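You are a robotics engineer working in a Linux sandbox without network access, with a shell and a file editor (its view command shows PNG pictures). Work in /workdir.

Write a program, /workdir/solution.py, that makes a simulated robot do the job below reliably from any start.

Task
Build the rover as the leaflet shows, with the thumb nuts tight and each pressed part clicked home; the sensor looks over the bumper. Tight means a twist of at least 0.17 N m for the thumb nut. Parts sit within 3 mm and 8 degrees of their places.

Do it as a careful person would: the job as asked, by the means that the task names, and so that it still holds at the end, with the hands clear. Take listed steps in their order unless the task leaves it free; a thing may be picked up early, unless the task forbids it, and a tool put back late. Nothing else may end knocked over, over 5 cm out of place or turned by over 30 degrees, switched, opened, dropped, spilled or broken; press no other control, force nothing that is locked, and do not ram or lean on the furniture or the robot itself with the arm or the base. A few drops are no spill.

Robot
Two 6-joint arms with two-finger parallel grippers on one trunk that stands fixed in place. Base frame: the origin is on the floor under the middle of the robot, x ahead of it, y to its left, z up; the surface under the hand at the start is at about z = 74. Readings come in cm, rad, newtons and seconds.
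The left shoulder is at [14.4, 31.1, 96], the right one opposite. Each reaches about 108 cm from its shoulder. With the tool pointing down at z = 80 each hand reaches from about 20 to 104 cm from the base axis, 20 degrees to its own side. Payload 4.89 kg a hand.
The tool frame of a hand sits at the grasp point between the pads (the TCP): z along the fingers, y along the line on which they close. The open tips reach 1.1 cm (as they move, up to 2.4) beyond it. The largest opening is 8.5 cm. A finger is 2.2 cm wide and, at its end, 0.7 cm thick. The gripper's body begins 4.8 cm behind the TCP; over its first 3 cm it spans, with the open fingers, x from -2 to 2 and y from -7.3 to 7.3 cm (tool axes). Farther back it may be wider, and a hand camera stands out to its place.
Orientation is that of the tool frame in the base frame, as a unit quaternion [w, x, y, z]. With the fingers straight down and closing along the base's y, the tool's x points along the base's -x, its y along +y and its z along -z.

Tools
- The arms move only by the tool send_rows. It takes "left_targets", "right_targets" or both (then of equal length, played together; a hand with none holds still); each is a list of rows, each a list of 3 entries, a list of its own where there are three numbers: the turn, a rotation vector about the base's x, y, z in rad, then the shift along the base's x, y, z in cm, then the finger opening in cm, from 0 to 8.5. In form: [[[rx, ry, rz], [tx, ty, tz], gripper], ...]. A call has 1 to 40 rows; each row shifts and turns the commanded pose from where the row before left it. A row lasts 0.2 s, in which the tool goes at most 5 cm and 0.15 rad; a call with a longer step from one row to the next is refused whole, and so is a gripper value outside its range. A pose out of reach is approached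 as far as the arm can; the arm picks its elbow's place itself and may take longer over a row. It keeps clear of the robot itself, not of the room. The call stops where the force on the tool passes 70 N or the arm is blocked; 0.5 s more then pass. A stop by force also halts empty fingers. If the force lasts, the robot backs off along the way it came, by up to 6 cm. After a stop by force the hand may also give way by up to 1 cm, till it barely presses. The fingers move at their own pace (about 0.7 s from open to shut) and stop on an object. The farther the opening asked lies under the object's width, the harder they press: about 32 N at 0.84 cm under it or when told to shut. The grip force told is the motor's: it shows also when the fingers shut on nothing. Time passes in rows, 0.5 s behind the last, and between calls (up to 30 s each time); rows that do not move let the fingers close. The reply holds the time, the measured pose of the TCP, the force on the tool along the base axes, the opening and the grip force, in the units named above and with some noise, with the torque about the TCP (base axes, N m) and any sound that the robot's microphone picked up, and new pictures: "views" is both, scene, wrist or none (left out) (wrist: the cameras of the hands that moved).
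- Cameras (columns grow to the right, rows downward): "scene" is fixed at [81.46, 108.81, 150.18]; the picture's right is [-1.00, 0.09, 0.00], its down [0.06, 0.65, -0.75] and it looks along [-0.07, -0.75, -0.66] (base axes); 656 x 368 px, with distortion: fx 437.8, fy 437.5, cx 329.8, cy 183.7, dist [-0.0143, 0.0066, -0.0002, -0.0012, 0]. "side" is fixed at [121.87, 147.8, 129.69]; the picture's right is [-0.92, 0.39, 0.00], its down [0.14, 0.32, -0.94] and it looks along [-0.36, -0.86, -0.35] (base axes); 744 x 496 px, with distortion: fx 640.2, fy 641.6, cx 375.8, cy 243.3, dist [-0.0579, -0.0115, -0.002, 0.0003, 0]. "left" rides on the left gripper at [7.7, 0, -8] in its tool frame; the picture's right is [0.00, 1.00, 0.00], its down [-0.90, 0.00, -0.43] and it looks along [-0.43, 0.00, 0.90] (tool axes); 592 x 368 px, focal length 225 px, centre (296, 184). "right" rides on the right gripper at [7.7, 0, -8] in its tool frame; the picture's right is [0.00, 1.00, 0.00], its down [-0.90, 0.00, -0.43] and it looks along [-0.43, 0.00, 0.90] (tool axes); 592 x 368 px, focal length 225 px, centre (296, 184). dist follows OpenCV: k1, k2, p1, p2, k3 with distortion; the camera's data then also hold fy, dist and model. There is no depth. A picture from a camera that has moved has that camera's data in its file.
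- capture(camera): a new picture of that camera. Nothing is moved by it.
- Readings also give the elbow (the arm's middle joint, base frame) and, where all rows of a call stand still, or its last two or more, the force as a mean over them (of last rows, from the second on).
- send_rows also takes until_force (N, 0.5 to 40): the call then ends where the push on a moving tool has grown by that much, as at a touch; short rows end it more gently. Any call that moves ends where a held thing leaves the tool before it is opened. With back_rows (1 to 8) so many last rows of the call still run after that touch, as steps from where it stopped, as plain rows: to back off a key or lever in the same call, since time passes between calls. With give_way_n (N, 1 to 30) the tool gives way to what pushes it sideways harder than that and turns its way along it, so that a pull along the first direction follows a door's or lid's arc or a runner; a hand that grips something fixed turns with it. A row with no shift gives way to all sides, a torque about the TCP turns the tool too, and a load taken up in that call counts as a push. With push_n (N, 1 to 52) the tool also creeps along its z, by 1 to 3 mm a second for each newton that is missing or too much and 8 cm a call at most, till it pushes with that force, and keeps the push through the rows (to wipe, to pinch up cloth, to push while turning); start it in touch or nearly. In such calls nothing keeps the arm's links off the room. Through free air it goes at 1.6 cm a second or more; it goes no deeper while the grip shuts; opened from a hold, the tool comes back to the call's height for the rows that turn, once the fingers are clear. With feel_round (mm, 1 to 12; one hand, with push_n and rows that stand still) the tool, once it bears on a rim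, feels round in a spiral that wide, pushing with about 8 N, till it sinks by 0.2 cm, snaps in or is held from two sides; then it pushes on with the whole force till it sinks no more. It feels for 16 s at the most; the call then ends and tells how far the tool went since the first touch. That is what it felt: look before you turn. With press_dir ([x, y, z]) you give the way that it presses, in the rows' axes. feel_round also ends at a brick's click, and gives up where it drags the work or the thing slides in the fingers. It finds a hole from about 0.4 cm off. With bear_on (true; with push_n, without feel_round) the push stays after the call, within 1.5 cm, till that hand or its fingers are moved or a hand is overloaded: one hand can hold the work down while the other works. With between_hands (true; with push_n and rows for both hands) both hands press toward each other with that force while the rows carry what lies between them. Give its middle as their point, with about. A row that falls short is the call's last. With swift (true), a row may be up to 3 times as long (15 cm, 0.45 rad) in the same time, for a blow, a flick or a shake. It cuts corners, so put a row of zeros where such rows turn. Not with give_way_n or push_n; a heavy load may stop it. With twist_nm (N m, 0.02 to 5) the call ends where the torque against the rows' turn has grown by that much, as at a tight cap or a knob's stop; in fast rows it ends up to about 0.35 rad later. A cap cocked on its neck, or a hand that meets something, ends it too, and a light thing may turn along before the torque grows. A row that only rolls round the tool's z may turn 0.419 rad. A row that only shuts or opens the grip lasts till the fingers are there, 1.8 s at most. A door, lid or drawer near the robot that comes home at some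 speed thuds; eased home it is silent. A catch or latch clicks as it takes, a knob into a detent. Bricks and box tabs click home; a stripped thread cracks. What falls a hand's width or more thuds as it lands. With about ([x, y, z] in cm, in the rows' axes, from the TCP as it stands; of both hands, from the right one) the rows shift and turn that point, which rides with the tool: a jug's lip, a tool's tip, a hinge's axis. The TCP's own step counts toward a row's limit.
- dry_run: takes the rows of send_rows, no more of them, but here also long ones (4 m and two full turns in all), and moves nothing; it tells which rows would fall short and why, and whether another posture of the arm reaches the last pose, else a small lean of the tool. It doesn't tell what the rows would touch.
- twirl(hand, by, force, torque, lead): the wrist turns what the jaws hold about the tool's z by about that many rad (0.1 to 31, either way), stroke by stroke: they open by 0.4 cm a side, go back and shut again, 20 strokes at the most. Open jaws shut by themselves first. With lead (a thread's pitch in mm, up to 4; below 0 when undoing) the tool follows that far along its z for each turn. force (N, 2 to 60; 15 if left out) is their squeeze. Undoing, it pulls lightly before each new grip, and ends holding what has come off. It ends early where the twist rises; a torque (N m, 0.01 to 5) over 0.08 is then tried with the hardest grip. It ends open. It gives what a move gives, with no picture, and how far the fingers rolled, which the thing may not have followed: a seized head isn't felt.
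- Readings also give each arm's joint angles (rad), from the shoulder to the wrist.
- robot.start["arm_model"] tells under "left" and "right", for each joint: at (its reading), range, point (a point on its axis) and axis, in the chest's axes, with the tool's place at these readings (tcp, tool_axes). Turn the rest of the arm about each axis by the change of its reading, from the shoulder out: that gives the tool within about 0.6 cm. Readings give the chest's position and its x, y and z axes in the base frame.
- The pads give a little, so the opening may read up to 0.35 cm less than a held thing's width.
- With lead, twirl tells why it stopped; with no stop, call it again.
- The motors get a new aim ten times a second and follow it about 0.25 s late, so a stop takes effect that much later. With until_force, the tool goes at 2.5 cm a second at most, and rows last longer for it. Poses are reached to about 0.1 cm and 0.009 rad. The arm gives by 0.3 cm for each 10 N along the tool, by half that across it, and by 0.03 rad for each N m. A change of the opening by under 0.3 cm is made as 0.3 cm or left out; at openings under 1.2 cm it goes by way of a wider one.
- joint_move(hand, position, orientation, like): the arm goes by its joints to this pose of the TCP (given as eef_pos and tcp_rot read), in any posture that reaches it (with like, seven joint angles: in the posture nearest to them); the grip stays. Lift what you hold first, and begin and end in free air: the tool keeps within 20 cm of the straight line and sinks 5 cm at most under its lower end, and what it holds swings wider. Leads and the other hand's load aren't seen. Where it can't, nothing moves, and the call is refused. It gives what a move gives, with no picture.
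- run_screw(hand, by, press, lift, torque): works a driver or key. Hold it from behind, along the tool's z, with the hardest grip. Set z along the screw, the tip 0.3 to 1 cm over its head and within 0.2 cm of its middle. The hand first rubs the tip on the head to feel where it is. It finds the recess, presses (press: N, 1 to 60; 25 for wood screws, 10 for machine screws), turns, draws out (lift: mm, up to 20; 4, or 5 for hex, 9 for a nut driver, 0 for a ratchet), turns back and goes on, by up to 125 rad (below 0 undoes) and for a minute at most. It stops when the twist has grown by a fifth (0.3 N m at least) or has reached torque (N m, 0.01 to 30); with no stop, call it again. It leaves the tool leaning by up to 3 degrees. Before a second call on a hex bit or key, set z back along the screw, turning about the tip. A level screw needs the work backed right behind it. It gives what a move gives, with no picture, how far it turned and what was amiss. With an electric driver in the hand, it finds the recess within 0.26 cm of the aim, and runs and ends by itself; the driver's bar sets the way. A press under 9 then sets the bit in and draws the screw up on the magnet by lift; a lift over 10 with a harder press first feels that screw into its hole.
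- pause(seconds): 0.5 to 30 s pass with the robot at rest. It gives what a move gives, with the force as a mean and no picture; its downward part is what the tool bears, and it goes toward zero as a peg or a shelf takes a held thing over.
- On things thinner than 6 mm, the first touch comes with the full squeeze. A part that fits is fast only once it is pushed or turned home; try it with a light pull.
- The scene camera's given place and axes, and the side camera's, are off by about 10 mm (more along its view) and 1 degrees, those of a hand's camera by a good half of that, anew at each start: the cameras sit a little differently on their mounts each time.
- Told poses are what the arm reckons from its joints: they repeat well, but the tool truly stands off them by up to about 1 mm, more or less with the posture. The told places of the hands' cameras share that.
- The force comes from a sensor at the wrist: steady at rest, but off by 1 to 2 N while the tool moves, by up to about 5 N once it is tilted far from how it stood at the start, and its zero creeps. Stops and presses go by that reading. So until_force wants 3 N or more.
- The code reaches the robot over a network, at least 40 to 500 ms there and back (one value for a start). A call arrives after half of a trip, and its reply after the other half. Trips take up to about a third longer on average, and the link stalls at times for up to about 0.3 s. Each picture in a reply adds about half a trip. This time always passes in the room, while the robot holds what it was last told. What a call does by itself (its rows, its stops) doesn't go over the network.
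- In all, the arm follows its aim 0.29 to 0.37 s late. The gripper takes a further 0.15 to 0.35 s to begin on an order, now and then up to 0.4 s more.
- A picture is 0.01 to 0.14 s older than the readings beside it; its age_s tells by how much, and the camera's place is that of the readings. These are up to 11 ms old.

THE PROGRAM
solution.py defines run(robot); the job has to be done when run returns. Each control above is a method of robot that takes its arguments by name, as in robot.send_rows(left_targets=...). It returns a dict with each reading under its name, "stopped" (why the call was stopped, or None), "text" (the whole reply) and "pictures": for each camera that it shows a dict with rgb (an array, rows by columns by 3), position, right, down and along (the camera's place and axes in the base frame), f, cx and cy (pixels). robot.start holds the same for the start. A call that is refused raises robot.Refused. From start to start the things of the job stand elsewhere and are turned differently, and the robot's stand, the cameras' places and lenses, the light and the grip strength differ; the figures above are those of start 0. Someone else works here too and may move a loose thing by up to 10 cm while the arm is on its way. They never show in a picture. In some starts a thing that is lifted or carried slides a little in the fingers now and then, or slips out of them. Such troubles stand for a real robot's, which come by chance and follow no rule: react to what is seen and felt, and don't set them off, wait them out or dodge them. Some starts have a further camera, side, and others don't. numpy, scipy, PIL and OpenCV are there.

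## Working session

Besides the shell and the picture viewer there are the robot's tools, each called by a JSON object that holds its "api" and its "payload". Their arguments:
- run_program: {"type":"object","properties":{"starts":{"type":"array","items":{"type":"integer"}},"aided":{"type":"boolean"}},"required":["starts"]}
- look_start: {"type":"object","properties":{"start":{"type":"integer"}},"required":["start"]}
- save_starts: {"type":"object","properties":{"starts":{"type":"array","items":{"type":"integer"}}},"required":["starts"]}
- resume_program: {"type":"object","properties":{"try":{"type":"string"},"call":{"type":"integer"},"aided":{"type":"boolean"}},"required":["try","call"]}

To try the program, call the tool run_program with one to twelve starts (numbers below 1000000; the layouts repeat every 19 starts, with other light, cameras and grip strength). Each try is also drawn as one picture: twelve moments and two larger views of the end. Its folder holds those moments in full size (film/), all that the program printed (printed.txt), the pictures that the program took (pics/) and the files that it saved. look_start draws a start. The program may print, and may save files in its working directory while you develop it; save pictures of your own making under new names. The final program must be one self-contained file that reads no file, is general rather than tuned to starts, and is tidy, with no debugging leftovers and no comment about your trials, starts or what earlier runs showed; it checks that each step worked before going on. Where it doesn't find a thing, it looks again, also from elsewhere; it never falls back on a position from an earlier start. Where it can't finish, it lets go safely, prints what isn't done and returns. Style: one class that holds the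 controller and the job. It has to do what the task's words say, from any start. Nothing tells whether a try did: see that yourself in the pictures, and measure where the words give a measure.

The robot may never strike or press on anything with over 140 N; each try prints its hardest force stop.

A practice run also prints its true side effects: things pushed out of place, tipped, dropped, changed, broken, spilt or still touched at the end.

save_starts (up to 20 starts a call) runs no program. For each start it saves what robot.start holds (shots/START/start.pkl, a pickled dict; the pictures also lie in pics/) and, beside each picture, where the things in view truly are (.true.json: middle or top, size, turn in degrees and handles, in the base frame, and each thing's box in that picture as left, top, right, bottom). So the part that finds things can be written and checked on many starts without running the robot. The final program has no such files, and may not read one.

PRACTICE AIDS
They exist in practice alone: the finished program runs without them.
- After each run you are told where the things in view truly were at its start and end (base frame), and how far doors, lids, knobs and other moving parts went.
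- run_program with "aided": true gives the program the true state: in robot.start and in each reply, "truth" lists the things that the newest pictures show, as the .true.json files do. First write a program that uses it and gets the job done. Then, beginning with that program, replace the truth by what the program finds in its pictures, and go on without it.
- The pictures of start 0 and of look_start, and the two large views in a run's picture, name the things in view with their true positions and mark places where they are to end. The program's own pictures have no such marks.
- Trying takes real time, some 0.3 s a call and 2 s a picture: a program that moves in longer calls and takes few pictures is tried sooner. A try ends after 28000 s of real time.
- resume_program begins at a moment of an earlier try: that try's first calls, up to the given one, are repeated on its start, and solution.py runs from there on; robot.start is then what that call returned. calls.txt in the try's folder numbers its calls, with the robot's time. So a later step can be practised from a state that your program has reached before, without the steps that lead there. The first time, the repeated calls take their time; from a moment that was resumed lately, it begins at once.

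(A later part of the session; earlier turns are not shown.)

View /tmp/a.png

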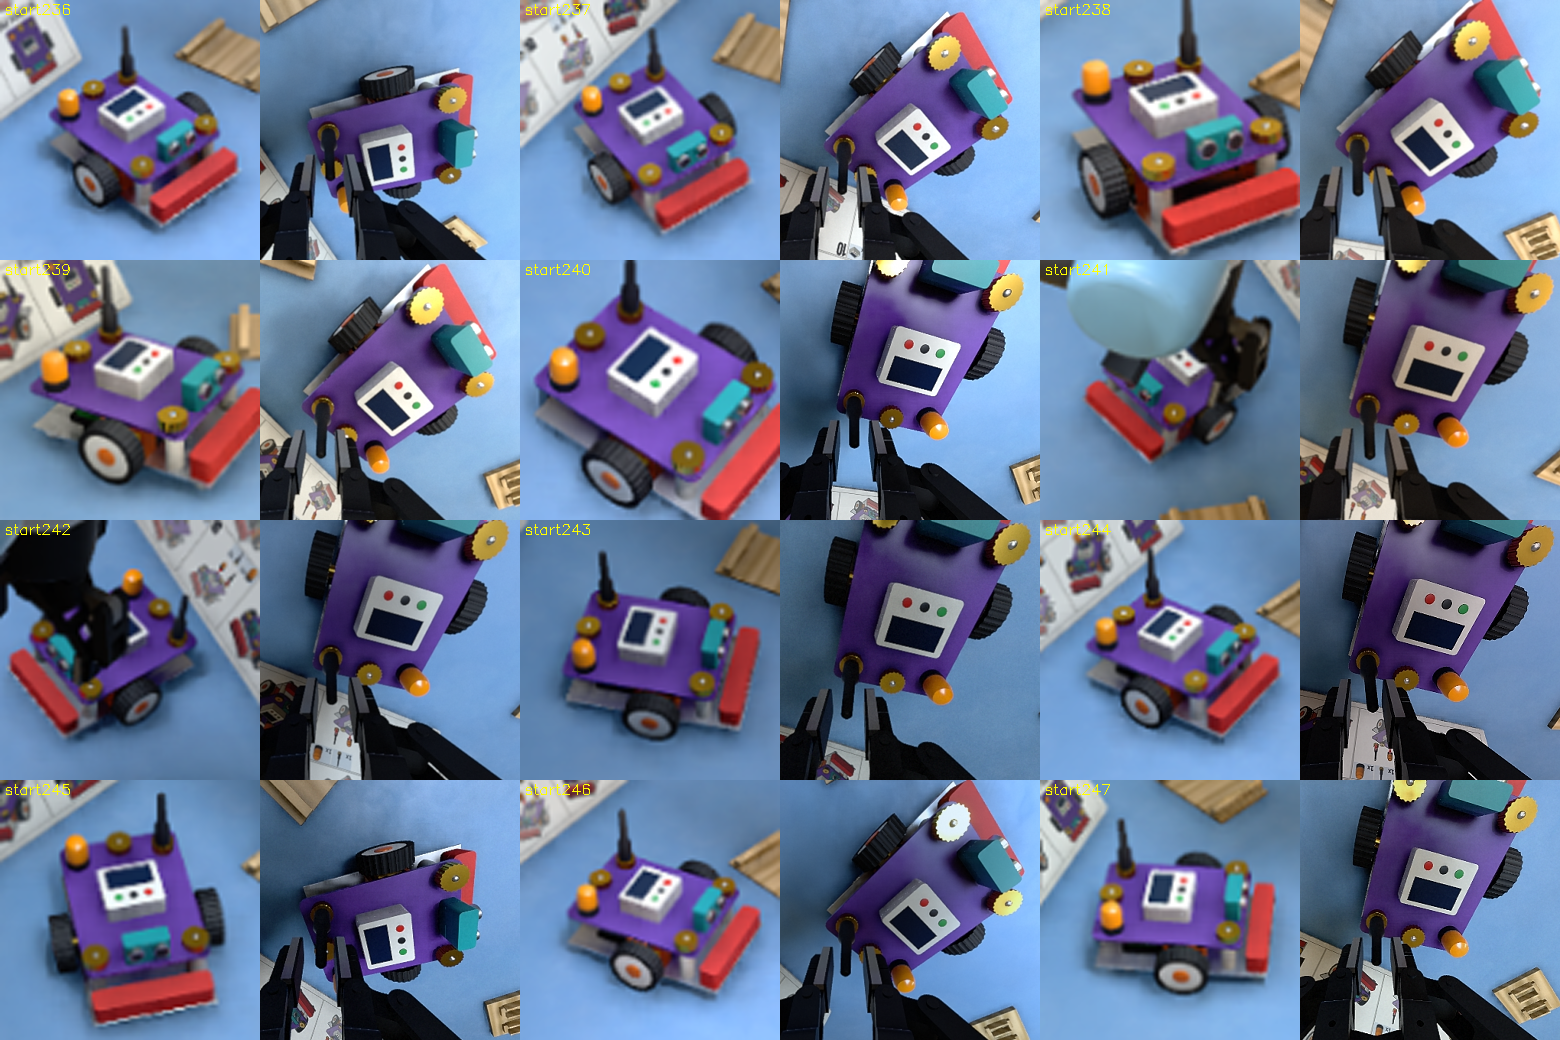

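```bash
cd /workdir && ls runs/039_start241 | grep -v '^s[0-9]' | head -40; cat dev/ev; cat dev/hooks.py | head -120
```

```text
calls.txt
film
film.png
log.txt
pics
printed.txt
solution.py
state_00_motor.pkl
state_01_motor.pkl
state_02_clip.pkl
state_03_clip.pkl
state_04_wheel.pkl
state_05_wheel.pkl
state_06_bumper.pkl
state_07_battery.pkl
state_08_spacer.pkl
state_09_spacer.pkl
state_10_spacer.pkl
state_11_deck.pkl
state_12_nut.pkl
state_13_nut.pkl
state_14_nut.pkl
state_15_sensor.pkl
state_16_controller.pkl
state_17_beacon.pkl
state_18_antenna.pkl
state_end.pkl
#!/bin/bash
# recovery events of a run, from step $2 on, at most $3 lines
grep -E "^ (INJECT|FOUND|DRAG|SETDOWN|PRINT|pick|FINGER|sink|SITS)|^==|rror|look" /workdir/runs/$1/log.txt | sed -n "/^== $2/,\$p" | awk '/look/{n=$1; next} /^ sink/{printf "%s ", $3; next} {print n, $0}' | sed -E 's/  */ /g; s/\[ /[/g; s/ \]/]/g; s/([0-9]\.[0-9])[0-9]+( |\])/\1\2/g; s/ spare.*//; s/PRINT Setback: //; s/ cpu.*//' | cut -c1-130 | head -${3:-30}


# ================================================================ development hooks
import pickle as _pk, time as _time, os as _os, traceback as _tb, glob as _glob
np.set_printoptions(precision=2, suppress=True, linewidth=200)
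_W = {}; _T0 = _time.time(); _LOG = open('log.txt', 'a'); _N = {'call': 0, 'snap': 0}
def log(*a):
    print(*a, file=_LOG, flush=True)
def _p(T): return f'{T[:3,3]} r{np.degrees(turn_of(T)).round(1)}'
_B = RoverBuilder
_SKIP = {'stopped', 'text', 't', 'pictures', 'truth', 'taken', 'chest position', 'chest axes'}
_call0 = _B.call
def _call(self, control, **k):
    w0 = _time.time(); r = _call0(self, control, **k); _N['call'] += 1; _W[control] = _W.get(control, 0) + _time.time() - w0
    if control == 'capture':
        cam = k['camera']; p = dict(r['pictures'][cam]); p['truth'] = r.get('truth')
        p.update(mount=self.mount, gap=self.gap(), things=[(t.kind, t.pose) for t in self.things], held=None if not self.held else ([t is self.held for t in self.things].index(True), self.held.in_hand))
        p['jpg'] = cv2.imencode('.png', p.pop('rgb'))[1]
        _pk.dump(p, open(f"s{_N['call']:04d}.pkl", 'wb')); log(f"  #{_N['call']} look")
    else:
        h = 'right' if 'right_targets' in k or k.get('hand') == 'right' else 'left'
        extra = {a: b for a, b in r.items() if a not in _SKIP and not a.startswith(('left_', 'right_')) and 'joints allow' not in a}
        extra = {a[-22:]: b for a, b in extra.items() if not a.startswith('stopped in')}
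        opts = {a: b for a, b in k.items() if not a.endswith('targets')}
        rows = k.get(h + '_targets', [])
        log(f"  #{_N['call']} t{r.get('t')} {control[:5]} {h[0]} n{len(rows)} {np.sum([x[1] for x in rows],0) if rows else ''} {opts or ''} -> {r[h+'_eef_pos']} F{np.array(r[h+'_contact_force']).round(1)} M{np.array(r[h+'_wrist_torque'])} g{r[h+'_finger_gap']}/{r[h+'_grip_force']}", extra or '', 'STOP ' + r['stopped'][29:90] if r['stopped'] else '')
    return r
_B.call = _call
def _wrap(name, before=None, after=None):
    f = getattr(_B, name, None)
    if f is None: return
    def g(self, *a, **k):
        m = before(self, *a, **k) if before else None
        r = f(self, *a, **k)
        if after: after(self, m, r, *a, **k)
        return r
    setattr(_B, name, g)
def _moved(self, m, r, goal, hand='left', *a, **k):
    T = self.tool(hand); e = T[:3, 3] - goal[:3, 3]
    log(f'      err {e} {turn_of(T @ inverse(goal)).round(3).tolist()}')
if VERBOSE: _wrap('move', None, _moved)
_FIT = {}
_fit0 = fit
def fit(things, *a, **k):
    before = things[0].pose; _fit0(things, *a, **k); _FIT.update(sup=things[0].support, d=inverse(before) @ things[0].pose)
def _f(): return f"sup{_FIT['sup']:.2f} d {_p(_FIT['d'])}"
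_wrap('shows', None, lambda s, m, r, t, *a, **k: log(f' shows {t.kind} {r} {_f()}'))
_KIND = {'gear motor':'motor','rover battery':'battery','spacer':'spacer','rover deck':'deck','motor clip':'clip','rover wheel':'wheel','bumper':'bumper','thumb nut':'nut'}
def _true(s, t):
    c = [np.array(x['centre']) for x in s.readings.get('truth') or [] if _KIND.get(x['name'], x['name'].split()[-1].replace('aerial', 'antenna')) == t.kind]
    return f"true{min((x - centre_of(t) for x in c), key=np.linalg.norm) @ s.tool()[:3, :3]}" if c else ''
_wrap('measure_load', lambda s, *a: s.held.in_hand, lambda s, m, r, *a: log(f' load {s.held.kind} d {(s.held.in_hand - m)[:3,3]} r{np.degrees(turn_of(s.held.in_hand @ inverse(m))).round(1)}', _true(s, s.held), 'SLID' if distance(s.held.in_hand, m) > .2 else ''))
_wrap('sink_to', None, lambda s, m, r, h: log(f' sink {s.held.kind} {s.tool()[2,3] - h:.2f}'))
_wrap('track_rover', None, lambda s, m, r, *a, **k: log(f' track {r} {_f()}', k or ''))
_TW = []
_wrap('twist', None, lambda s, m, r: _TW.append(r))
_wrap('wring', lambda s, *a: _TW.clear(), lambda s, m, r, *a: log(f' WRING {np.array(_TW) - _TW[0]} grip{s.readings["left_grip_force"]} z{s.tool()[2,3]:.2f}'))
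_wrap('tighten', None, lambda s, m, r, *a: log(f' TIGHTEN {r}'))
_print = print
def print(*a, **k):
    _print(*a, **k)
    if 'file' not in k: log(' PRINT', *a)
_wrap('pick', lambda s, p, g: log(f' pick {p.kind} at {p.pose[:3,3]} up{p.pose[2,2]:.2f} w{g.width} lean{np.degrees(lean_of(p.pose @ g.pose)):.0f} spare{posture("left", p.pose @ g.pose).spare:.1f} roll{posture("left", p.pose @ g.pose).roll:.1f}'))
_wrap('find_lost', lambda s: [log(f' LOST {t.kind} {t.pose[:3,3]}') for t in s.things if t.lost])
_fs0 = find_stray
def find_stray(kind, views, known, near):
    r = _fs0(kind, views, known, near); log(f' STRAY {kind} near {near} views{len(views)}', r and f'{centre_of(r)} up{r.pose[2,2]:.2f} low{above_table(r):.2f} like{r.likeness:.2f}'); return r
_wrap('sits', None, lambda s, m, r, st, *a: log(f' SITS {st.kind} {r} {_f()} fast {st.fast}'))
_wrap('press_home', lambda s, *a: log(' FINGERTIPS'))
def _tr(s, t):
    c = [x for x in s.readings.get('truth') or [] if _KIND.get(x['name']) == t.kind]
    x = min(c, key=lambda x: np.linalg.norm(x['centre'] - centre_of(t)), default=None)
    return f"TRUE {x['centre']} tilt {x.get('tilt')}" if x else ''
_wrap('search', None, lambda s, m, r, t: log(f' FOUND {t.kind}', r and f'{centre_of(r)} up{r.pose[2,:3]} like{r.likeness:.2f}', _tr(s, r or t)))
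_wrap('drag', lambda s, t: log(f' DRAG {t.kind} {centre_of(t)}'), lambda s, m, r, t: log(f' DRAGGED to {centre_of(t)}'))
_wrap('set_down', lambda s, *a: s.held, lambda s, t, r, *a: log(f' SETDOWN {t.kind} {centre_of(t)} lost {t.lost} lean {np.degrees(lean_of(s.tool())):.0f}'))
def _surveyed(s, *a):
    log('mount', _p(s.mount))
    for t in s.things: log(f'   {t.kind} {t.pose[:3,3]} {np.degrees(heading(t.pose[:3,0])):.0f} like{getattr(t,"likeness",0):.2f} sup{getattr(t,"support",0):.2f}')
_wrap('survey', None, _surveyed)
def _save(s, tag):
    d = {k: v for k, v in vars(s).items() if k not in ('robot', 'readings', 'survey')}
    d['overviews'] = [Record(**{k: v for k, v in vars(o).items() if k not in ('rgb', 'opponent', 'depth')}) for o in d['overviews']]
    _pk.dump((d, _N['call']), open(f'state_{tag}.pkl', 'wb')); log(f"== {tag} after call {_N['call']} cpu {_time.process_time():.0f} wall {_time.time() - _T0:.0f}")
_wrap('carry_out', lambda s, st: _save(s, f'{19 - len(s.steps):02d}_{st.kind}'))
_wrap('build', None, lambda s, m, r: _save(s, 'end'))
def restore(robot, path):
    b = _B(robot); d, n = _pk.load(open(_glob.glob('/workdir/runs/' + path)[0], 'rb')); _N['call'] = n
    steps = b.steps; vars(b).update(d); b.steps = steps[-len(d['steps']):]
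    for t in b.things: t.shape = SHAPES[t.kind]
    b.survey = lambda: None
    return b
```

```bash
cd /workdir && head -120 runs/039_start241/log.txt
```

```text
  #1 t2.8 send_ r n10 [-14.05 -41.97   7.56]  -> [41.92, -39.99, 107.98] F[0.2 0.2 0. ] M[-0.02  0.02  0.01] g8.53/0.1  
  #2 t3.7 send_ l n1 [0. 0. 0.]  -> [43.51, 47.76, 103.41] F[ 0.   0.3 -0.4] M[-0.04  0.01 -0.01] g8.53/0.0  
  #3 t6.4 send_ l n9 [36.49 -5.77  3.59]  -> [79.99, 41.93, 106.96] F[-0.1 -0.1 -0.7] M[ 0.    0.   -0.02] g8.53/0.0  
  #4 look
  #5 t9.4 send_ l n9 [-23.98 -27.33   0.  ]  -> [55.97, 14.59, 107.01] F[0.2 0.  0. ] M[-0.01  0.03  0.  ] g8.53/0.1  
  #6 look
  #7 t16.4 send_ l n9 [ 27.04  14.1  -19.36]  -> [82.99, 28.77, 87.73] F[-0.1 -0.3 -0.1] M[ 0.01 -0.01 -0.01] g8.53/0.0  
  #8 look
  #9 t19.6 send_ l n10 [ 2.89 -2.11 -0.43]  -> [85.91, 26.66, 87.25] F[ 0.2  0.5 -0.3] M[-0.08  0.04  0.02] g8.53/0.0  
  #10 look
  #11 t21.9 send_ l n6 [-7.49  0.71 -0.38]  -> [78.41, 27.38, 86.94] F[ 0.1 -0.2 -0.7] M[ 0.02 -0.05 -0.04] g8.53/0.1  
  #12 look
  #13 t25.3 send_ l n11 [ 4.45 -0.37  0.81]  -> [82.78, 27.07, 87.75] F[-0.1 -0.1 -0.2] M[ 0.01 -0.02  0.  ] g8.53/0.1  
  #14 look
  #15 t55.2 send_ l n16 [21.56 27.59 -1.45]  -> [104.32, 54.62, 86.2] F[-0.8  0.  -0.4] M[-0.02 -0.14 -0.04] g8.53/0.1  
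  #16 look
  #17 t58.2 send_ l n9 [-0.09 -7.15  0.  ]  -> [104.31, 47.53, 86.23] F[-0.4 -0.6 -0.8] M[ 0.12 -0.12 -0.01] g8.53/0.1  
  #18 look
mount [-0.32 -0.25  0.6 ] r[ 0.1 -0.1 -0.6]
   chassis [82.69 27.75 74.  ] -118 like0.66 sup0.62
   leaflet [98.54 15.   74.  ] -136 like0.00 sup0.60
   deck [66.35 17.5  75.6 ] -151 like0.70 sup0.52
   rack [109.4   50.82  74.  ] 53 like0.56 sup0.42
   bumper [91.37 62.42 74.  ] 41 like0.71 sup0.57
   battery [100.98  54.53  74.  ] 38 like0.59 sup0.48
   controller [53.88 12.08 74.  ] -123 like0.77 sup0.68
   sensor [46.98  0.35 74.  ] -149 like0.60 sup0.43
   motor [101.12  30.59  74.  ] 24 like0.68 sup0.46
   motor [94.59 40.27 74.  ] -115 like0.59 sup0.41
   beacon [63.69  2.94 74.  ] -13 like0.71 sup0.63
   clip [82.21 44.49 74.  ] 41 like0.69 sup0.57
   clip [81.89 51.04 74.  ] 13 like0.64 sup0.58
   antenna [56.92 -0.82 74.  ] 8 like0.64 sup0.56
   nut [50.24 19.24 74.  ] -3 like0.70 sup0.66
   nut [42.02  4.36 74.  ] -16 like0.68 sup0.57
   nut [45.51 17.28 74.  ] 4 like0.64 sup0.61
   spacer [68.7  33.07 74.  ] 4 like0.77 sup0.66
   spacer [55.12 24.84 74.  ] 9 like0.71 sup0.59
   spacer [60.63 32.65 74.  ] -1 like0.65 sup0.57
   wheel [107.51  48.67  77.62] -126 like0.00 sup0.62
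   wheel [111.12  52.89  77.62] 53 like0.00 sup0.59
   riser [66.35 17.5  74.  ] -151 like0.00 sup0.00
== 00_motor after call 18 cpu 37 wall 189
 pick motor at [94.59 40.27 74.  ] up1.00 w2.4 lean0 spare4.1 roll-1.0
  #19 t65.3 send_ l n1 [0. 0. 0.]  -> [104.27, 47.46, 86.2] F[-0.1 -0.3 -0.3] M[ 0.04 -0.03 -0.03] g3.68/0.0  
  #20 t67.3 send_ l n6 [-9.84 -7.65 -4.19]  -> [94.49, 39.86, 82.15] F[-0.1  0.  -0.2] M[ 0.    0.   -0.02] g3.68/0.1  
  #21 look
 shows motor True sup0.34 d [ 0.09 -0.01  0.  ] r[-0.   0.   0.2]
  #22 t68.7 send_ l n1 [-0.04 -0.08 -1.  ]  -> [94.39, 39.71, 81.08] F[ 0.  -0.2  0.4] M[ 0.    0.01 -0.01] g3.68/0.0  
  #23 t70.8 send_ l n7 [ 0.   0.  -3.5] {'until_force': 8} -> [94.44, 39.76, 77.51] F[ 0.3 -0.3  0.1] M[0.04 0.03 0.01] g3.68/0.1  
  #24 t72.1 send_ l n1 [0. 0. 0.]  -> [94.44, 39.76, 77.53] F[ 0.1 -0.4  0. ] M[0.04 0.   0.  ] g2.41/29.0  
  #25 t73.4 send_ l n3 [0. 0. 3.]  -> [94.39, 39.77, 80.52] F[-0.1 -0.2 -1.6] M[ 0.    0.01 -0.02] g2.41/29.2  
  #26 t79.0 send_ l n23 [-9.62 -8.12  1.86]  -> [84.73, 31.7, 82.39] F[ 0.5  0.2 -1.3] M[-0.04  0.08  0.  ] g2.41/28.9  
  #27 t80.3 send_ l n3 [ 0.   0.  -1.5]  -> [84.77, 31.73, 80.85] F[-0.3 -0.1 -0.7] M[ 0.01 -0.05  0.  ] g2.41/29.2  
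  #28 look
 load motor d [-0.05  0.03 -0.03] r[-0.  -0.1  0.2]  
 track True sup0.54 d [0.02 0.02 0.  ] r[-0.  -0.   0.2] 
  #29 t82.0 send_ l n1 [-0.01  0.03 -0.02]  -> [84.76, 31.73, 80.85] F[ 0.  -0.1 -0.7] M[ 0.   -0.01  0.  ] g2.41/28.7  
  #30 t85.0 send_ l n11 [ 0.    0.   -2.09] {'until_force': 5} -> [84.78, 31.74, 79.2] F[-0.3  0.2  0.7] M[-0.07 -0.05  0.  ] g2.41/29.1  STOP : the force on the tool changed by as much as was asked; the 
 sink motor 0.04
  #31 t86.3 send_ l n1 [0. 0. 0.]  -> [84.78, 31.75, 79.19] F[-0.1  0.   0.2] M[ 0.    0.   -0.01] g3.13/0.0  
  #32 t87.7 send_ l n3 [ 0.02 -0.05  4.49]  -> [84.78, 31.64, 83.64] F[ 0.1  0.3 -0.5] M[-0.07  0.02 -0.02] g3.13/0.0  
  #33 look
 track True sup0.59 d [-0.01 -0.01  0.  ] r[-0.   0.  -0.1] 
 SITS motor True sup0.63 d [0.19 0.01 0.11] r[-0.3  1.2 -0.2] fast False
== 01_motor after call 33 cpu 39 wall 233
 pick motor at [101.12  30.59  74.  ] up1.00 w2.4 lean10 spare2.0 roll-0.4
  #34 t90.0 send_ l n1 [0. 0. 0.]  -> [84.77, 31.65, 83.64] F[ 0.1  0.3 -0.3] M[-0.06  0.02 -0.01] g3.71/0.0  
  #35 t94.4 send_ l n18 [13.77 -2.24 -2.47]  -> [98.45, 29.53, 81.19] F[-0.2 -0.3 -0.4] M[ 0.01 -0.05 -0.03] g3.71/0.0  
  #36 look
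 shows motor False sup0.00 d [ 0.17 -0.04  0.  ] r[ 0.   0.  -3.2]
 LOST motor [101.12  30.59  74.  ]
  #37 t96.2 send_ l n2 [-1.73  0.23  7.78]  -> [96.7, 29.77, 88.93] F[-0.5 -0.4 -0.4] M[ 0.03 -0.07 -0.03] g3.71/0.0  
  #38 t99.0 send_ l n10 [1.02 4.61 1.36]  -> [97.74, 34.35, 90.33] F[-0.5 -0.3 -0.7] M[ 0.01 -0.08  0.  ] g3.71/0.0  
  #39 t100.1 send_ l n1 [ 1.1  -0.09  0.  ]  -> [98.84, 34.29, 90.25] F[ 0.1 -0.1 -0.8] M[-0.01 -0.01 -0.04] g3.71/0.1  
  #40 look
  #41 t101.5 send_ l n1 [-1.1   0.09  0.  ]  -> [97.78, 34.35, 90.32] F[ 0.5  0.1 -0.6] M[-0.03  0.06 -0.05] g3.71/0.0  
  #42 t103.7 send_ l n7 [-0.94 -3.28  0.  ]  -> [96.86, 31.09, 90.35] F[ 0.   0.2 -0.5] M[-0.04 -0.03 -0.05] g3.71/0.1  
  #43 look
  #44 t106.3 send_ l n7 [ 0.17 -3.42  0.  ]  -> [96.96, 27.6, 90.38] F[ 0.5  0.1 -0.2] M[-0.04  0.05 -0.03] g3.71/0.1  
  #45 t107.2 send_ l n1 [ 1.06 -0.17  0.  ]  -> [97.99, 27.44, 90.31] F[ 0.1 -0.5  0. ] M[ 0.04  0.01 -0.02] g3.71/0.0  
  #46 look
 STRAY motor near [101.1   30.58  75.  ] views3 [102.8   25.64  75.2 ] up1.00 low-0.00 like0.74
  #47 t119.6 send_ l n1 [-1.06  0.17  0.  ]  -> [96.99, 27.69, 90.35] F[ 0.7 -0.1 -0.4] M[0.01 0.07 0.01] g3.71/0.0  
  #48 t120.9 send_ l n3 [ 2.35 -4.52 -1.29]  -> [99.32, 23.09, 89.04] F[ 0.  -0.3  0.4] M[-0.03  0.   -0.02] g3.71/0.1  
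  #49 t122.0 send_ l n2 [ 1.06 -0.21 -5.01]  -> [100.37, 22.88, 84.08] F[ 0.1 -0.5  0.4] M[ 0.01  0.02 -0.01] g3.71/0.1  
  #50 look
  #51 t123.7 send_ l n2 [-1.06  0.21  5.01]  -> [99.32, 23.12, 89.02] F[ 0.1 -0.8 -0.2] M[ 0.07 -0.02  0.  ] g3.71/0.0  
  #52 t126.0 send_ l n8 [1.82 2.77 0.  ]  -> [101.13, 25.9, 89.04] F[-0.1 -1.1 -0.3] M[ 0.13 -0.04  0.02] g3.71/0.0  
  #53 t127.1 send_ l n1 [ 0.81 -0.14 -4.32]  -> [102.01, 25.77, 84.71] F[-0.1 -0.1 -1.1] M[-0.03 -0.09 -0.02] g3.71/0.0  
  #54 look
  #55 t128.7 send_ l n1 [-0.81  0.14  4.32]  -> [101.11, 25.92, 89.06] F[-0.7 -0.6 -0.9] M[ 0.06 -0.13 -0.04] g3.71/0.1  
  #56 t131.1 send_ l n8 [-0.5   3.17  0.  ]  -> [100.65, 29.15, 89.08] F[-0.8 -0.4 -0.9] M[-0.02 -0.12  0.01] g3.71/0.2  
  #57 t132.2 send_ l n2 [ 0.76 -0.1  -5.01]  -> [101.44, 29.04, 84.08] F[-0.5  0.  -0.8] M[-0.08 -0.08 -0.01] g3.71/0.1  
  #58 look
 STRAY motor near [102.8   25.64  75.2 ] views3 [102.83  25.64  75.2 ] up1.00 low-0.00 like0.69
 FOUND motor [102.83  25.64  75.2 ] up[-0. -0.  1.] like0.69 
 pick motor at [102.86  25.65  74.  ] up1.00 w2.4 lean25 spare2.2 roll2.7
  #59 t143.2 send_ l n1 [0. 0. 0.]  -> [101.44, 29.05, 84.06] F[-0.3 -0.1 -0.5] M[-0.03 -0.06 -0.03] g3.71/0.0  
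  #60 t146.6 send_ l n13 [-0.42 -4.2  -3.04]  -> [101.04, 24.88, 81.04] F[ 0.1 -0.5 -0.4] M[ 0.06 -0.01 -0.02] g3.71/0.1  
  #61 look
 shows motor True sup0.58 d [-0.02 -0.02  0.  ] r[-0.   0.  -0.5]
  #62 t147.9 send_ l n1 [ 0.27  0.08 -0.99]  -> [101.33, 24.94, 80.1] F[ 0.5 -0.6 -0.7] M[ 0.07  0.03 -0.01] g3.71/0.0  
  #63 t150.2 send_ l n8 [ 1.36  0.59 -3.17] {'until_force': 8} -> [102.61, 25.46, 76.86] F[-0.3 -0.6  0.2] M[ 0.05 -0.05 -0.01] g3.71/0.1  
  #64 t151.7 send_ l n1 [0. 0. 0.]  -> [102.71, 25.49, 76.88] F[-0.2 -0.4  0. ] M[ 0.   -0.06 -0.03] g2.41/28.6  
  #65 t153.1 send_ l n3 [0. 0. 3.]  -> [102.64, 25.5, 79.87] F[ 0.1 -0.4 -1.4] M[ 0.04 -0.06 -0.04] g2.41/28.2  
  #66 look
 load motor d [-0.02  0.04 -0.01] r[-0.  -0.   0.2]  
  #67 t160.7 send_ l n28 [-13.58  15.04   2.01]  -> [88.95, 40.62, 81.81] F[-0.3 -0.4 -1.2] M[0.02 0.   0.  ] g2.41/29.1  
  #68 look
 load motor d [-0.01 -0.04 -0.01] r[ 0.1 -0.1 -0.4]  
  #69 t163.6 send_ l n9 [ 0.09 -0.02 -4.13] {'until_force': 8} -> [89.0, 40.62, 77.72] F[ 0.  -0.1 -0.9] M[-0.01  0.02  0.01] g2.41/28.6  
  #70 t166.5 send_ l n10 [ 0.  0. -1.] {'until_force': 3.5} -> [89.05, 40.59, 76.85] F[-0.5  0.1  0.5] M[-0.01 -0.03  0.02] g2.41/28.7  STOP : the force on the tool changed by as much as was asked; the 
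  #71 t168.2 send_ l n1 [0. 0. 0.]  -> [89.05, 40.59, 76.86] F[-0.3  0.   0.2] M[ 0.   -0.04  0.02] g3.13/0.0  
  #72 t169.8 send_ l n4 [0.95 1.66 4.08]  -> [89.99, 42.3, 80.95] F[-0.1 -0.2 -1. ] M[-0.02  0.04 -0.03] g3.13/0.1  
 SETDOWN motor [88.99 40.49 75.2 ] lost False lean 25
 pick motor at [88.98 40.47 74.  ] up1.00 w2.4 lean0 spare9.8 roll-0.9
  #73 t171.1 send_ l n1 [0. 0. 0.]  -> [89.99, 42.29, 80.96] F[ 0.2 -0.1 -0.7] M[-0.03  0.05 -0.04] g3.71/0.0  
  #74 t172.7 send_ l n4 [-1.25 -2.17  1.18]  -> [88.8, 40.13, 82.09] F[ 0.2  0.2 -0.3] M[-0.05  0.03 -0.02] g3.71/0.0  
  #75 look
```

```bash
cd /workdir && sed -n 120,200p runs/039_start241/log.txt | cut -c1-170; cat dev/crop.py; cat dev/sh.py
```

```text
  #75 look
 shows motor True sup0.35 d [-0.07 -0.04 -0.  ] r[-0.   0.   0.4]
  #76 t174.0 send_ l n1 [ 0.01  0.08 -1.  ]  -> [88.71, 40.17, 81.1] F[ 0.5 -0.2  0. ] M[ 0.01  0.07 -0.01] g3.71/0.0  
  #77 t176.2 send_ l n7 [ 0.   0.  -3.5] {'until_force': 8} -> [88.79, 40.17, 77.61] F[ 0.  -0.2 -0.3] M[ 0.01  0.01 -0.02] g3.71/0.0  
  #78 t177.5 send_ l n1 [0. 0. 0.]  -> [88.79, 40.17, 77.62] F[-0.4 -0.2  0.1] M[-0.01 -0.03 -0.01] g2.41/28.6  
  #79 t178.8 send_ l n3 [0. 0. 3.]  -> [88.77, 40.18, 80.6] F[ 0.1  0.  -1.5] M[-0.02  0.03 -0.03] g2.41/28.9  
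  #80 t179.9 send_ l n1 [0.   0.   2.38]  -> [88.78, 40.18, 82.95] F[ 0.3  0.1 -1.6] M[-0.04  0.06 -0.02] g2.41/28.8  
  #81 t182.2 send_ l n8 [ -8.11 -16.31   0.  ]  -> [80.69, 23.93, 83.01] F[ 0.1  0.1 -1.4] M[-0.02  0.04 -0.02] g2.41/28.6  
  #82 t183.2 send_ l n1 [ 0.    0.   -0.43]  -> [80.71, 23.79, 82.58] F[ 0.5 -0.1 -0.8] M[-0.01  0.07 -0.01] g2.41/28.8  
  #83 t184.5 send_ l n3 [ 0.   0.  -1.5]  -> [80.72, 23.82, 81.07] F[ 0.  -0.2 -0.8] M[0.02 0.03 0.  ] g2.41/28.5  
  #84 look
 load motor d [ 0.06  0.01 -0.01] r[ 0. -0. -0.]  
 track True sup0.48 d [ 0.02  0.   -0.  ] r[-0.   0.  -0.2] 
  #85 t186.1 send_ l n1 [ 0.02  0.04 -0.01]  -> [80.68, 23.92, 81.05] F[ 0.  -0.4 -0.7] M[ 0.02 -0.01  0.  ] g2.41/28.6  
  #86 t188.1 send_ l n11 [ 0.    0.   -2.19] {'until_force': 5} -> [80.74, 23.85, 80.37] F[ 0.3 -1.  -0.9] M[0.01 0.07 0.  ] g2.41/28.6  STOP  the force on the tool chang
 sink motor 1.11
  #87 t189.8 send_ l n5 [0 0 0] {'push_n': 7} -> [80.69, 23.89, 79.26] F[-0.2 -0.6  0.7] M[-0.02  0.05  0.01] g2.41/28.5  
  #88 t191.0 send_ l n2 [0 0 0] {'push_n': 1} -> [80.69, 23.89, 79.26] F[ 0.2  0.  -0.1] M[-0.02  0.05  0.01] g2.41/28.5  
  #89 t192.4 send_ l n3 [ 0.   0.  -0.4] {'until_force': 5} -> [80.69, 23.89, 79.26] F[0.2 0.2 0.6] M[-0.05  0.03  0.01] g2.41/28.5  STOP  the force on the tool changed b
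 sink motor 0.00
  #90 t193.5 send_ l n1 [0. 0. 0.]  -> [80.69, 23.89, 79.26] F[0.1 0.1 0. ] M[-0.03  0.02  0.01] g3.13/0.1  
  #91 t195.0 send_ l n4 [-0.02  0.03  4.5 ]  -> [80.66, 23.91, 83.77] F[ 0.1  0.1 -0.8] M[-0.03  0.02 -0.03] g3.13/0.0  
  #92 look
 track True sup0.57 d [-0.11  0.   -0.  ] r[-0.   0.  -0.1] 
 SITS motor True sup0.65 d [0.09 0.01 0.08] r[-0.   1.4  0.4] fast False
== 02_clip after call 92 cpu 66 wall 408
 pick clip at [82.21 44.49 74.  ] up1.00 w4.2 lean0 spare16.3 roll-0.5
  #93 t197.2 send_ l n1 [0. 0. 0.]  -> [80.66, 23.9, 83.74] F[ 0.1  0.1 -0.7] M[-0.04  0.03 -0.02] g5.51/0.0  
  #94 t198.3 send_ l n1 [0.   0.   1.24]  -> [80.68, 23.89, 84.91] F[ 0.2  0.1 -0.9] M[-0.03  0.05 -0.02] g5.51/0.1  
  #95 t200.0 send_ l n5 [ 1.53 20.56  0.  ]  -> [82.23, 44.55, 84.89] F[-0.3 -0.2 -0.3] M[ 0.   -0.05 -0.03] g5.51/0.1  
  #96 t200.9 send_ l n1 [ 0.    0.   -2.35]  -> [82.23, 44.47, 82.68] F[0.3 0.1 0.1] M[-0.04  0.05 -0.02] g5.51/0.1  
  #97 look
 shows clip True sup0.56 d [-0.09 -0.    0.  ] r[ 0.  -0.   0.4]
  #98 t202.2 send_ l n1 [-0.07 -0.06 -1.  ]  -> [82.13, 44.42, 81.56] F[-0.2 -0.2 -0.3] M[ 0.   -0.03  0.  ] g5.51/0.0  
  #99 t204.4 send_ l n7 [ 0.   0.  -3.5] {'until_force': 8} -> [82.15, 44.42, 78.09] F[ 0.2 -0.1 -0.1] M[-0.01  0.04  0.  ] g5.51/0.0  
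  #100 t205.7 send_ l n1 [0. 0. 0.]  -> [82.15, 44.42, 78.11] F[ 0.  -0.2  0.5] M[-0.02  0.02  0.  ] g4.21/28.7  
  #101 t207.0 send_ l n3 [0. 0. 3.]  -> [82.18, 44.44, 81.1] F[ 0.   0.  -0.7] M[ 0.    0.   -0.02] g4.21/28.5  
  #102 t208.5 send_ l n2 [0.   0.   3.85]  -> [82.16, 44.41, 84.94] F[ 0.2  0.2 -1.2] M[-0.06  0.03  0.  ] g4.21/28.8  
  #103 t210.4 send_ l n6 [  2.72 -12.62   0.  ]  -> [84.85, 31.79, 84.92] F[ 0.3  0.3 -0.4] M[-0.05  0.04 -0.01] g4.21/28.6  
  #104 t211.3 send_ l n1 [ 0.    0.   -2.09]  -> [84.88, 31.82, 82.88] F[ 0.2  0.  -0.1] M[-0.02  0.03 -0.02] g4.21/28.8  
  #105 t212.6 send_ l n3 [ 0.   0.  -1.5]  -> [84.87, 31.81, 81.38] F[ 0.3 -0.1  0.2] M[-0.02  0.05 -0.01] g4.21/28.8  
  #106 look
 load clip d [0.03 0.02 0.02] r[-0.  -0.  -0.1]  
 track True sup0.49 d [ 0.06 -0.   -0.  ] r[-0.   0.   0.3] 
  #107 t214.3 send_ l n1 [-0.02 -0.03  0.02]  -> [84.87, 31.81, 81.38] F[ 0.3  0.1 -0.1] M[-0.04  0.05  0.  ] g4.21/28.4  
  #108 t216.7 send_ l n11 [ 0.    0.   -2.15] {'until_force': 5} -> [84.88, 31.8, 80.25] F[-0.4 -0.3  0.7] M[-0.03  0.03 -0.02] g4.21/28.5  STOP  the force on the tool ch
 sink clip 0.62
  #109 t218.4 send_ l n5 [0 0 0] {'push_n': 7} -> [84.87, 31.78, 80.22] F[-2.7 -0.2  7.7] M[ 0.01 -0.02 -0.06] g4.21/28.2  
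  #110 t219.6 send_ l n2 [0 0 0] {'push_n': 1} -> [84.88, 31.78, 80.22] F[-0.2  0.   2.6] M[-0.03  0.01 -0.05] g4.21/28.5  
  #111 t220.8 send_ l n5 [ 0.    0.   -0.99] {'until_force': 5} -> [84.85, 31.76, 80.18] F[ 0.1  0.  -0.1] M[-0.01 -0.01  0.01] g4.21/28.7  STOP  the force on the tool ch
 sink clip 0.55
  #112 t238.6 send_ l n5 [0 0 0] {'push_n': 10, 'feel_round': 4} -> [84.91, 31.76, 79.66] F[-0.6  2.3  7.3] M[ 0.04  0.08 -0.07] g4.21/28.7 {' since the first touch': [0.
  #113 t239.7 send_ l n2 [0 0 0] {'push_n': 1} -> [84.87, 31.75, 79.67] F[2.  0.7 2.2] M[ 0.04  0.02 -0.06] g4.21/28.6  
  #114 t241.0 send_ l n3 [ 0.    0.   -0.44] {'until_force': 5} -> [84.88, 31.75, 79.67] F[0.6 0.5 1.5] M[ 0.    0.04 -0.03] g4.21/28.2  STOP  the force on the tool chang
 sink clip 0.04
  #115 t242.8 send_ l n5 [0 0 0] {'push_n': 20} -> [84.87, 31.78, 79.56] F[-3.3  3.4 18.8] M[-0.01  0.28 -0.04] g4.21/28.8 {'heard': 'snap'} 
  #116 t244.5 send_ l n5 [0 0 0] {'push_n': 7} -> [84.88, 31.78, 79.56] F[-2.6  3.   6. ] M[-0.03  0.06 -0.03] g4.21/28.0  
  #117 t245.8 send_ l n3 [0 0 0] {'push_n': 1} -> [84.89, 31.74, 79.56] F[ 0.2  2.2 -0.1] M[ 0.04  0.07 -0.02] g4.21/28.7  
  #118 t247.1 send_ l n1 [0. 0. 0.]  -> [84.82, 31.7, 79.54] F[0.9 0.  0. ] M[-0.02  0.12 -0.01] g4.93/0.0  
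  #119 t248.4 send_ l n3 [-0.06 -0.04  4.48]  -> [84.81, 31.71, 83.96] F[ 0.5  0.  -0.5] M[-0.03  0.07 -0.01] g4.93/0.0  
  #120 look
 track True sup0.54 d [-0.04  0.08 -0.  ] r[-0.   0.  -0.2] 
 SITS clip True sup0.61 d [-0.04  0.03 -0.08] r[0.4 0.7 0.2] fast True
== 03_clip after call 120 cpu 68 wall 500
 pick clip at [81.89 51.04 74.  ] up1.00 w4.2 lean0 spare16.2 roll0.1
  #121 t250.6 send_ l n1 [0. 0. 0.]  -> [84.8, 31.71, 83.97] F[ 0.5  0.  -0.4] M[-0.02  0.07 -0.01] g5.51/0.0  
  #122 t252.6 send_ l n6 [-2.94 19.33 -1.04]  -> [81.83, 51.05, 82.98] F[ 0.3 -0.2  0.2] M[ 0.02  0.04 -0.01] g5.51/0.1  
  #123 t253.6 send_ l n1 [ 0.    0.   -0.35]  -> [81.86, 51.01, 82.63] F[ 1.1 -0.2  0.4] M[ 0.    0.15 -0.02] g5.51/0.1  
  #124 look
 shows clip True sup0.43 d [-0.07 -0.04  0.  ] r[ 0.  -0.   1.1]
  #125 t254.8 send_ l n1 [-0.05 -0.05 -1.  ]  -> [81.76, 51.0, 81.59] F[ 0.7 -0.2  0.3] M[0.01 0.1  0.  ] g5.51/0.0  
  #126 t256.9 send_ l n7 [ 0.   0.  -3.5] {'until_force': 8} -> [81.77, 50.98, 78.17] F[ 0.6 -0.2  0.1] M[0.   0.07 0.  ] g5.51/0.0  
  #127 t258.3 send_ l n1 [0. 0. 0.]  -> [81.78, 50.98, 78.18] F[ 0.4 -0.3  0.5] M[0.01 0.05 0.  ] g4.21/28.4  
  #128 t259.6 send_ l n3 [0. 0. 3.]  -> [81.79, 50.99, 81.13] F[ 0.6  0.2 -0.5] M[-0.03  0.07 -0.04] g4.21/28.4  
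  #129 t261.5 send_ l n3 [0.   0.   5.85]  -> [81.79, 50.93, 86.94] F[ 0.3  0.2 -0.5] M[-0.05  0.05 -0.02] g4.21/28.8  
  #130 t264.4 send_ l n11 [ -1.15 -27.25   0.  ]  -> [80.72, 23.68, 87.02] F[ 0.4  0.1 -0.6] M[-0.02  0.07 -0.02] g4.21/28.5  
  #131 t265.7 send_ l n2 [ 0.    0.   -4.02]  -> [80.71, 23.67, 82.9] F[ 0.3 -0.1 -0.4] M[ 0.    0.04 -0.01] g4.21/28.7  
  #132 t267.0 send_ l n3 [ 0.   0.  -1.5]  -> [80.74, 23.68, 81.47] F[ 0.5  0.1 -0.2] M[-0.04  0.04  0.  ] g4.21/28.9  
  #133 look
 load clip d [0.05 0.02 0.02] r[-0.1 -0.   0. ]  
 track True sup0.52 d [-0.04  0.   -0.  ] r[-0.   0.  -0.1] 
# crop.py run:call:x,y,z ... [r=cm] : raw crops about points
import sys,os; sys.path.insert(0,'/workdir/dev'); os.environ['PARTS']='a b c d'
from lib import *
from sh import snap
o=dict(a.split('=') for a in sys.argv[1:] if '=' in a); ims=[]
for a in [a for a in sys.argv[1:] if '=' not in a]:
    run,n,p=a.split(':'); p=np.array(eval(p),float); v,ts,held=snap(run,n)
    h=int(min(float(o.get('r',7))*v.focal/np.linalg.norm(v.pose[:3,3]-p),183)); c=np.clip(project(v,p),h,v.size-h).astype(int)
    im=overlay(v,[],[],(c[0]-h,c[1]-h,c[0]+h,c[1]+h),int(o.get('sc',300))); cv2.putText(im,f'{run[-5:]}:{n}',(4,14),0,.5,(0,255,255),1); ims.append(im)
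tile(ims,int(o.get('cols',4)))
# sh.py run call... [box=margin|x0,y0,x1,y1] [sc=..] [only=kind,kind] : snapshots with model overlay
import sys,os; sys.path.insert(0,'/workdir/dev'); os.environ.setdefault('PARTS','a b c d e')
from lib import *
def snap(run,n):
    p=pickle.load(open(glob.glob(f'/workdir/runs/{run}*/s{int(n):04d}.pkl')[0],'rb')); p['rgb']=cv2.imdecode(p['jpg'],1)
    v=make_view(p,p['mount'],p['gap']); ts=[make_thing(k,T) for k,T in p['things']]
    held=None
    if p['held']: held=ts[p['held'][0]]; held.in_hand=p['held'][1]; held.pose=v.tool@held.in_hand
    return v,ts,held
if __name__=='__main__':
    o=dict(a.split('=') for a in sys.argv[2:] if '=' in a); ims=[]
    for a in [a for a in sys.argv[2:] if '=' not in a]:
        run,n=a.split(':') if ':' in a else (sys.argv[1],a)
        v,ts,held=snap(run,n)
        only=[t for t in ts if in_sight(v,t) and ('only' not in o or t.kind in o['only'].split(','))]
        im=overlay(v,only,ts,tuple(map(int,o['box'].split(','))) if 'box' in o else None,float(o.get('sc',1)))
        cv2.putText(im,a,(4,14),0,.5,(0,255,255),1); ims.append(im)
    tile(ims,int(o.get('cols',2)))
```

```bash
cd /workdir && python3 dev/crop.py 039_start241:33:84.8,31.7,76.8 039_start241:92:80.9,24.5,76.8 039_start241:120:82.8,28,76.8 039_start241:58:102.8,25.6,75.2 r=6 sc=380 && cat shots/0/*.true.json 2>/dev/null | head -c 1500; ls shots/0 shots/0/pics | head -20
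```

```text
shots/0:
pics
start.pkl

shots/0/pics:
000_left.json
000_left.png
000_left.true.json
000_right.json
000_right.png
000_right.true.json
000_scene.json
000_scene.png
000_scene.true.json
000_side.json
000_side.png
000_side.true.json
```

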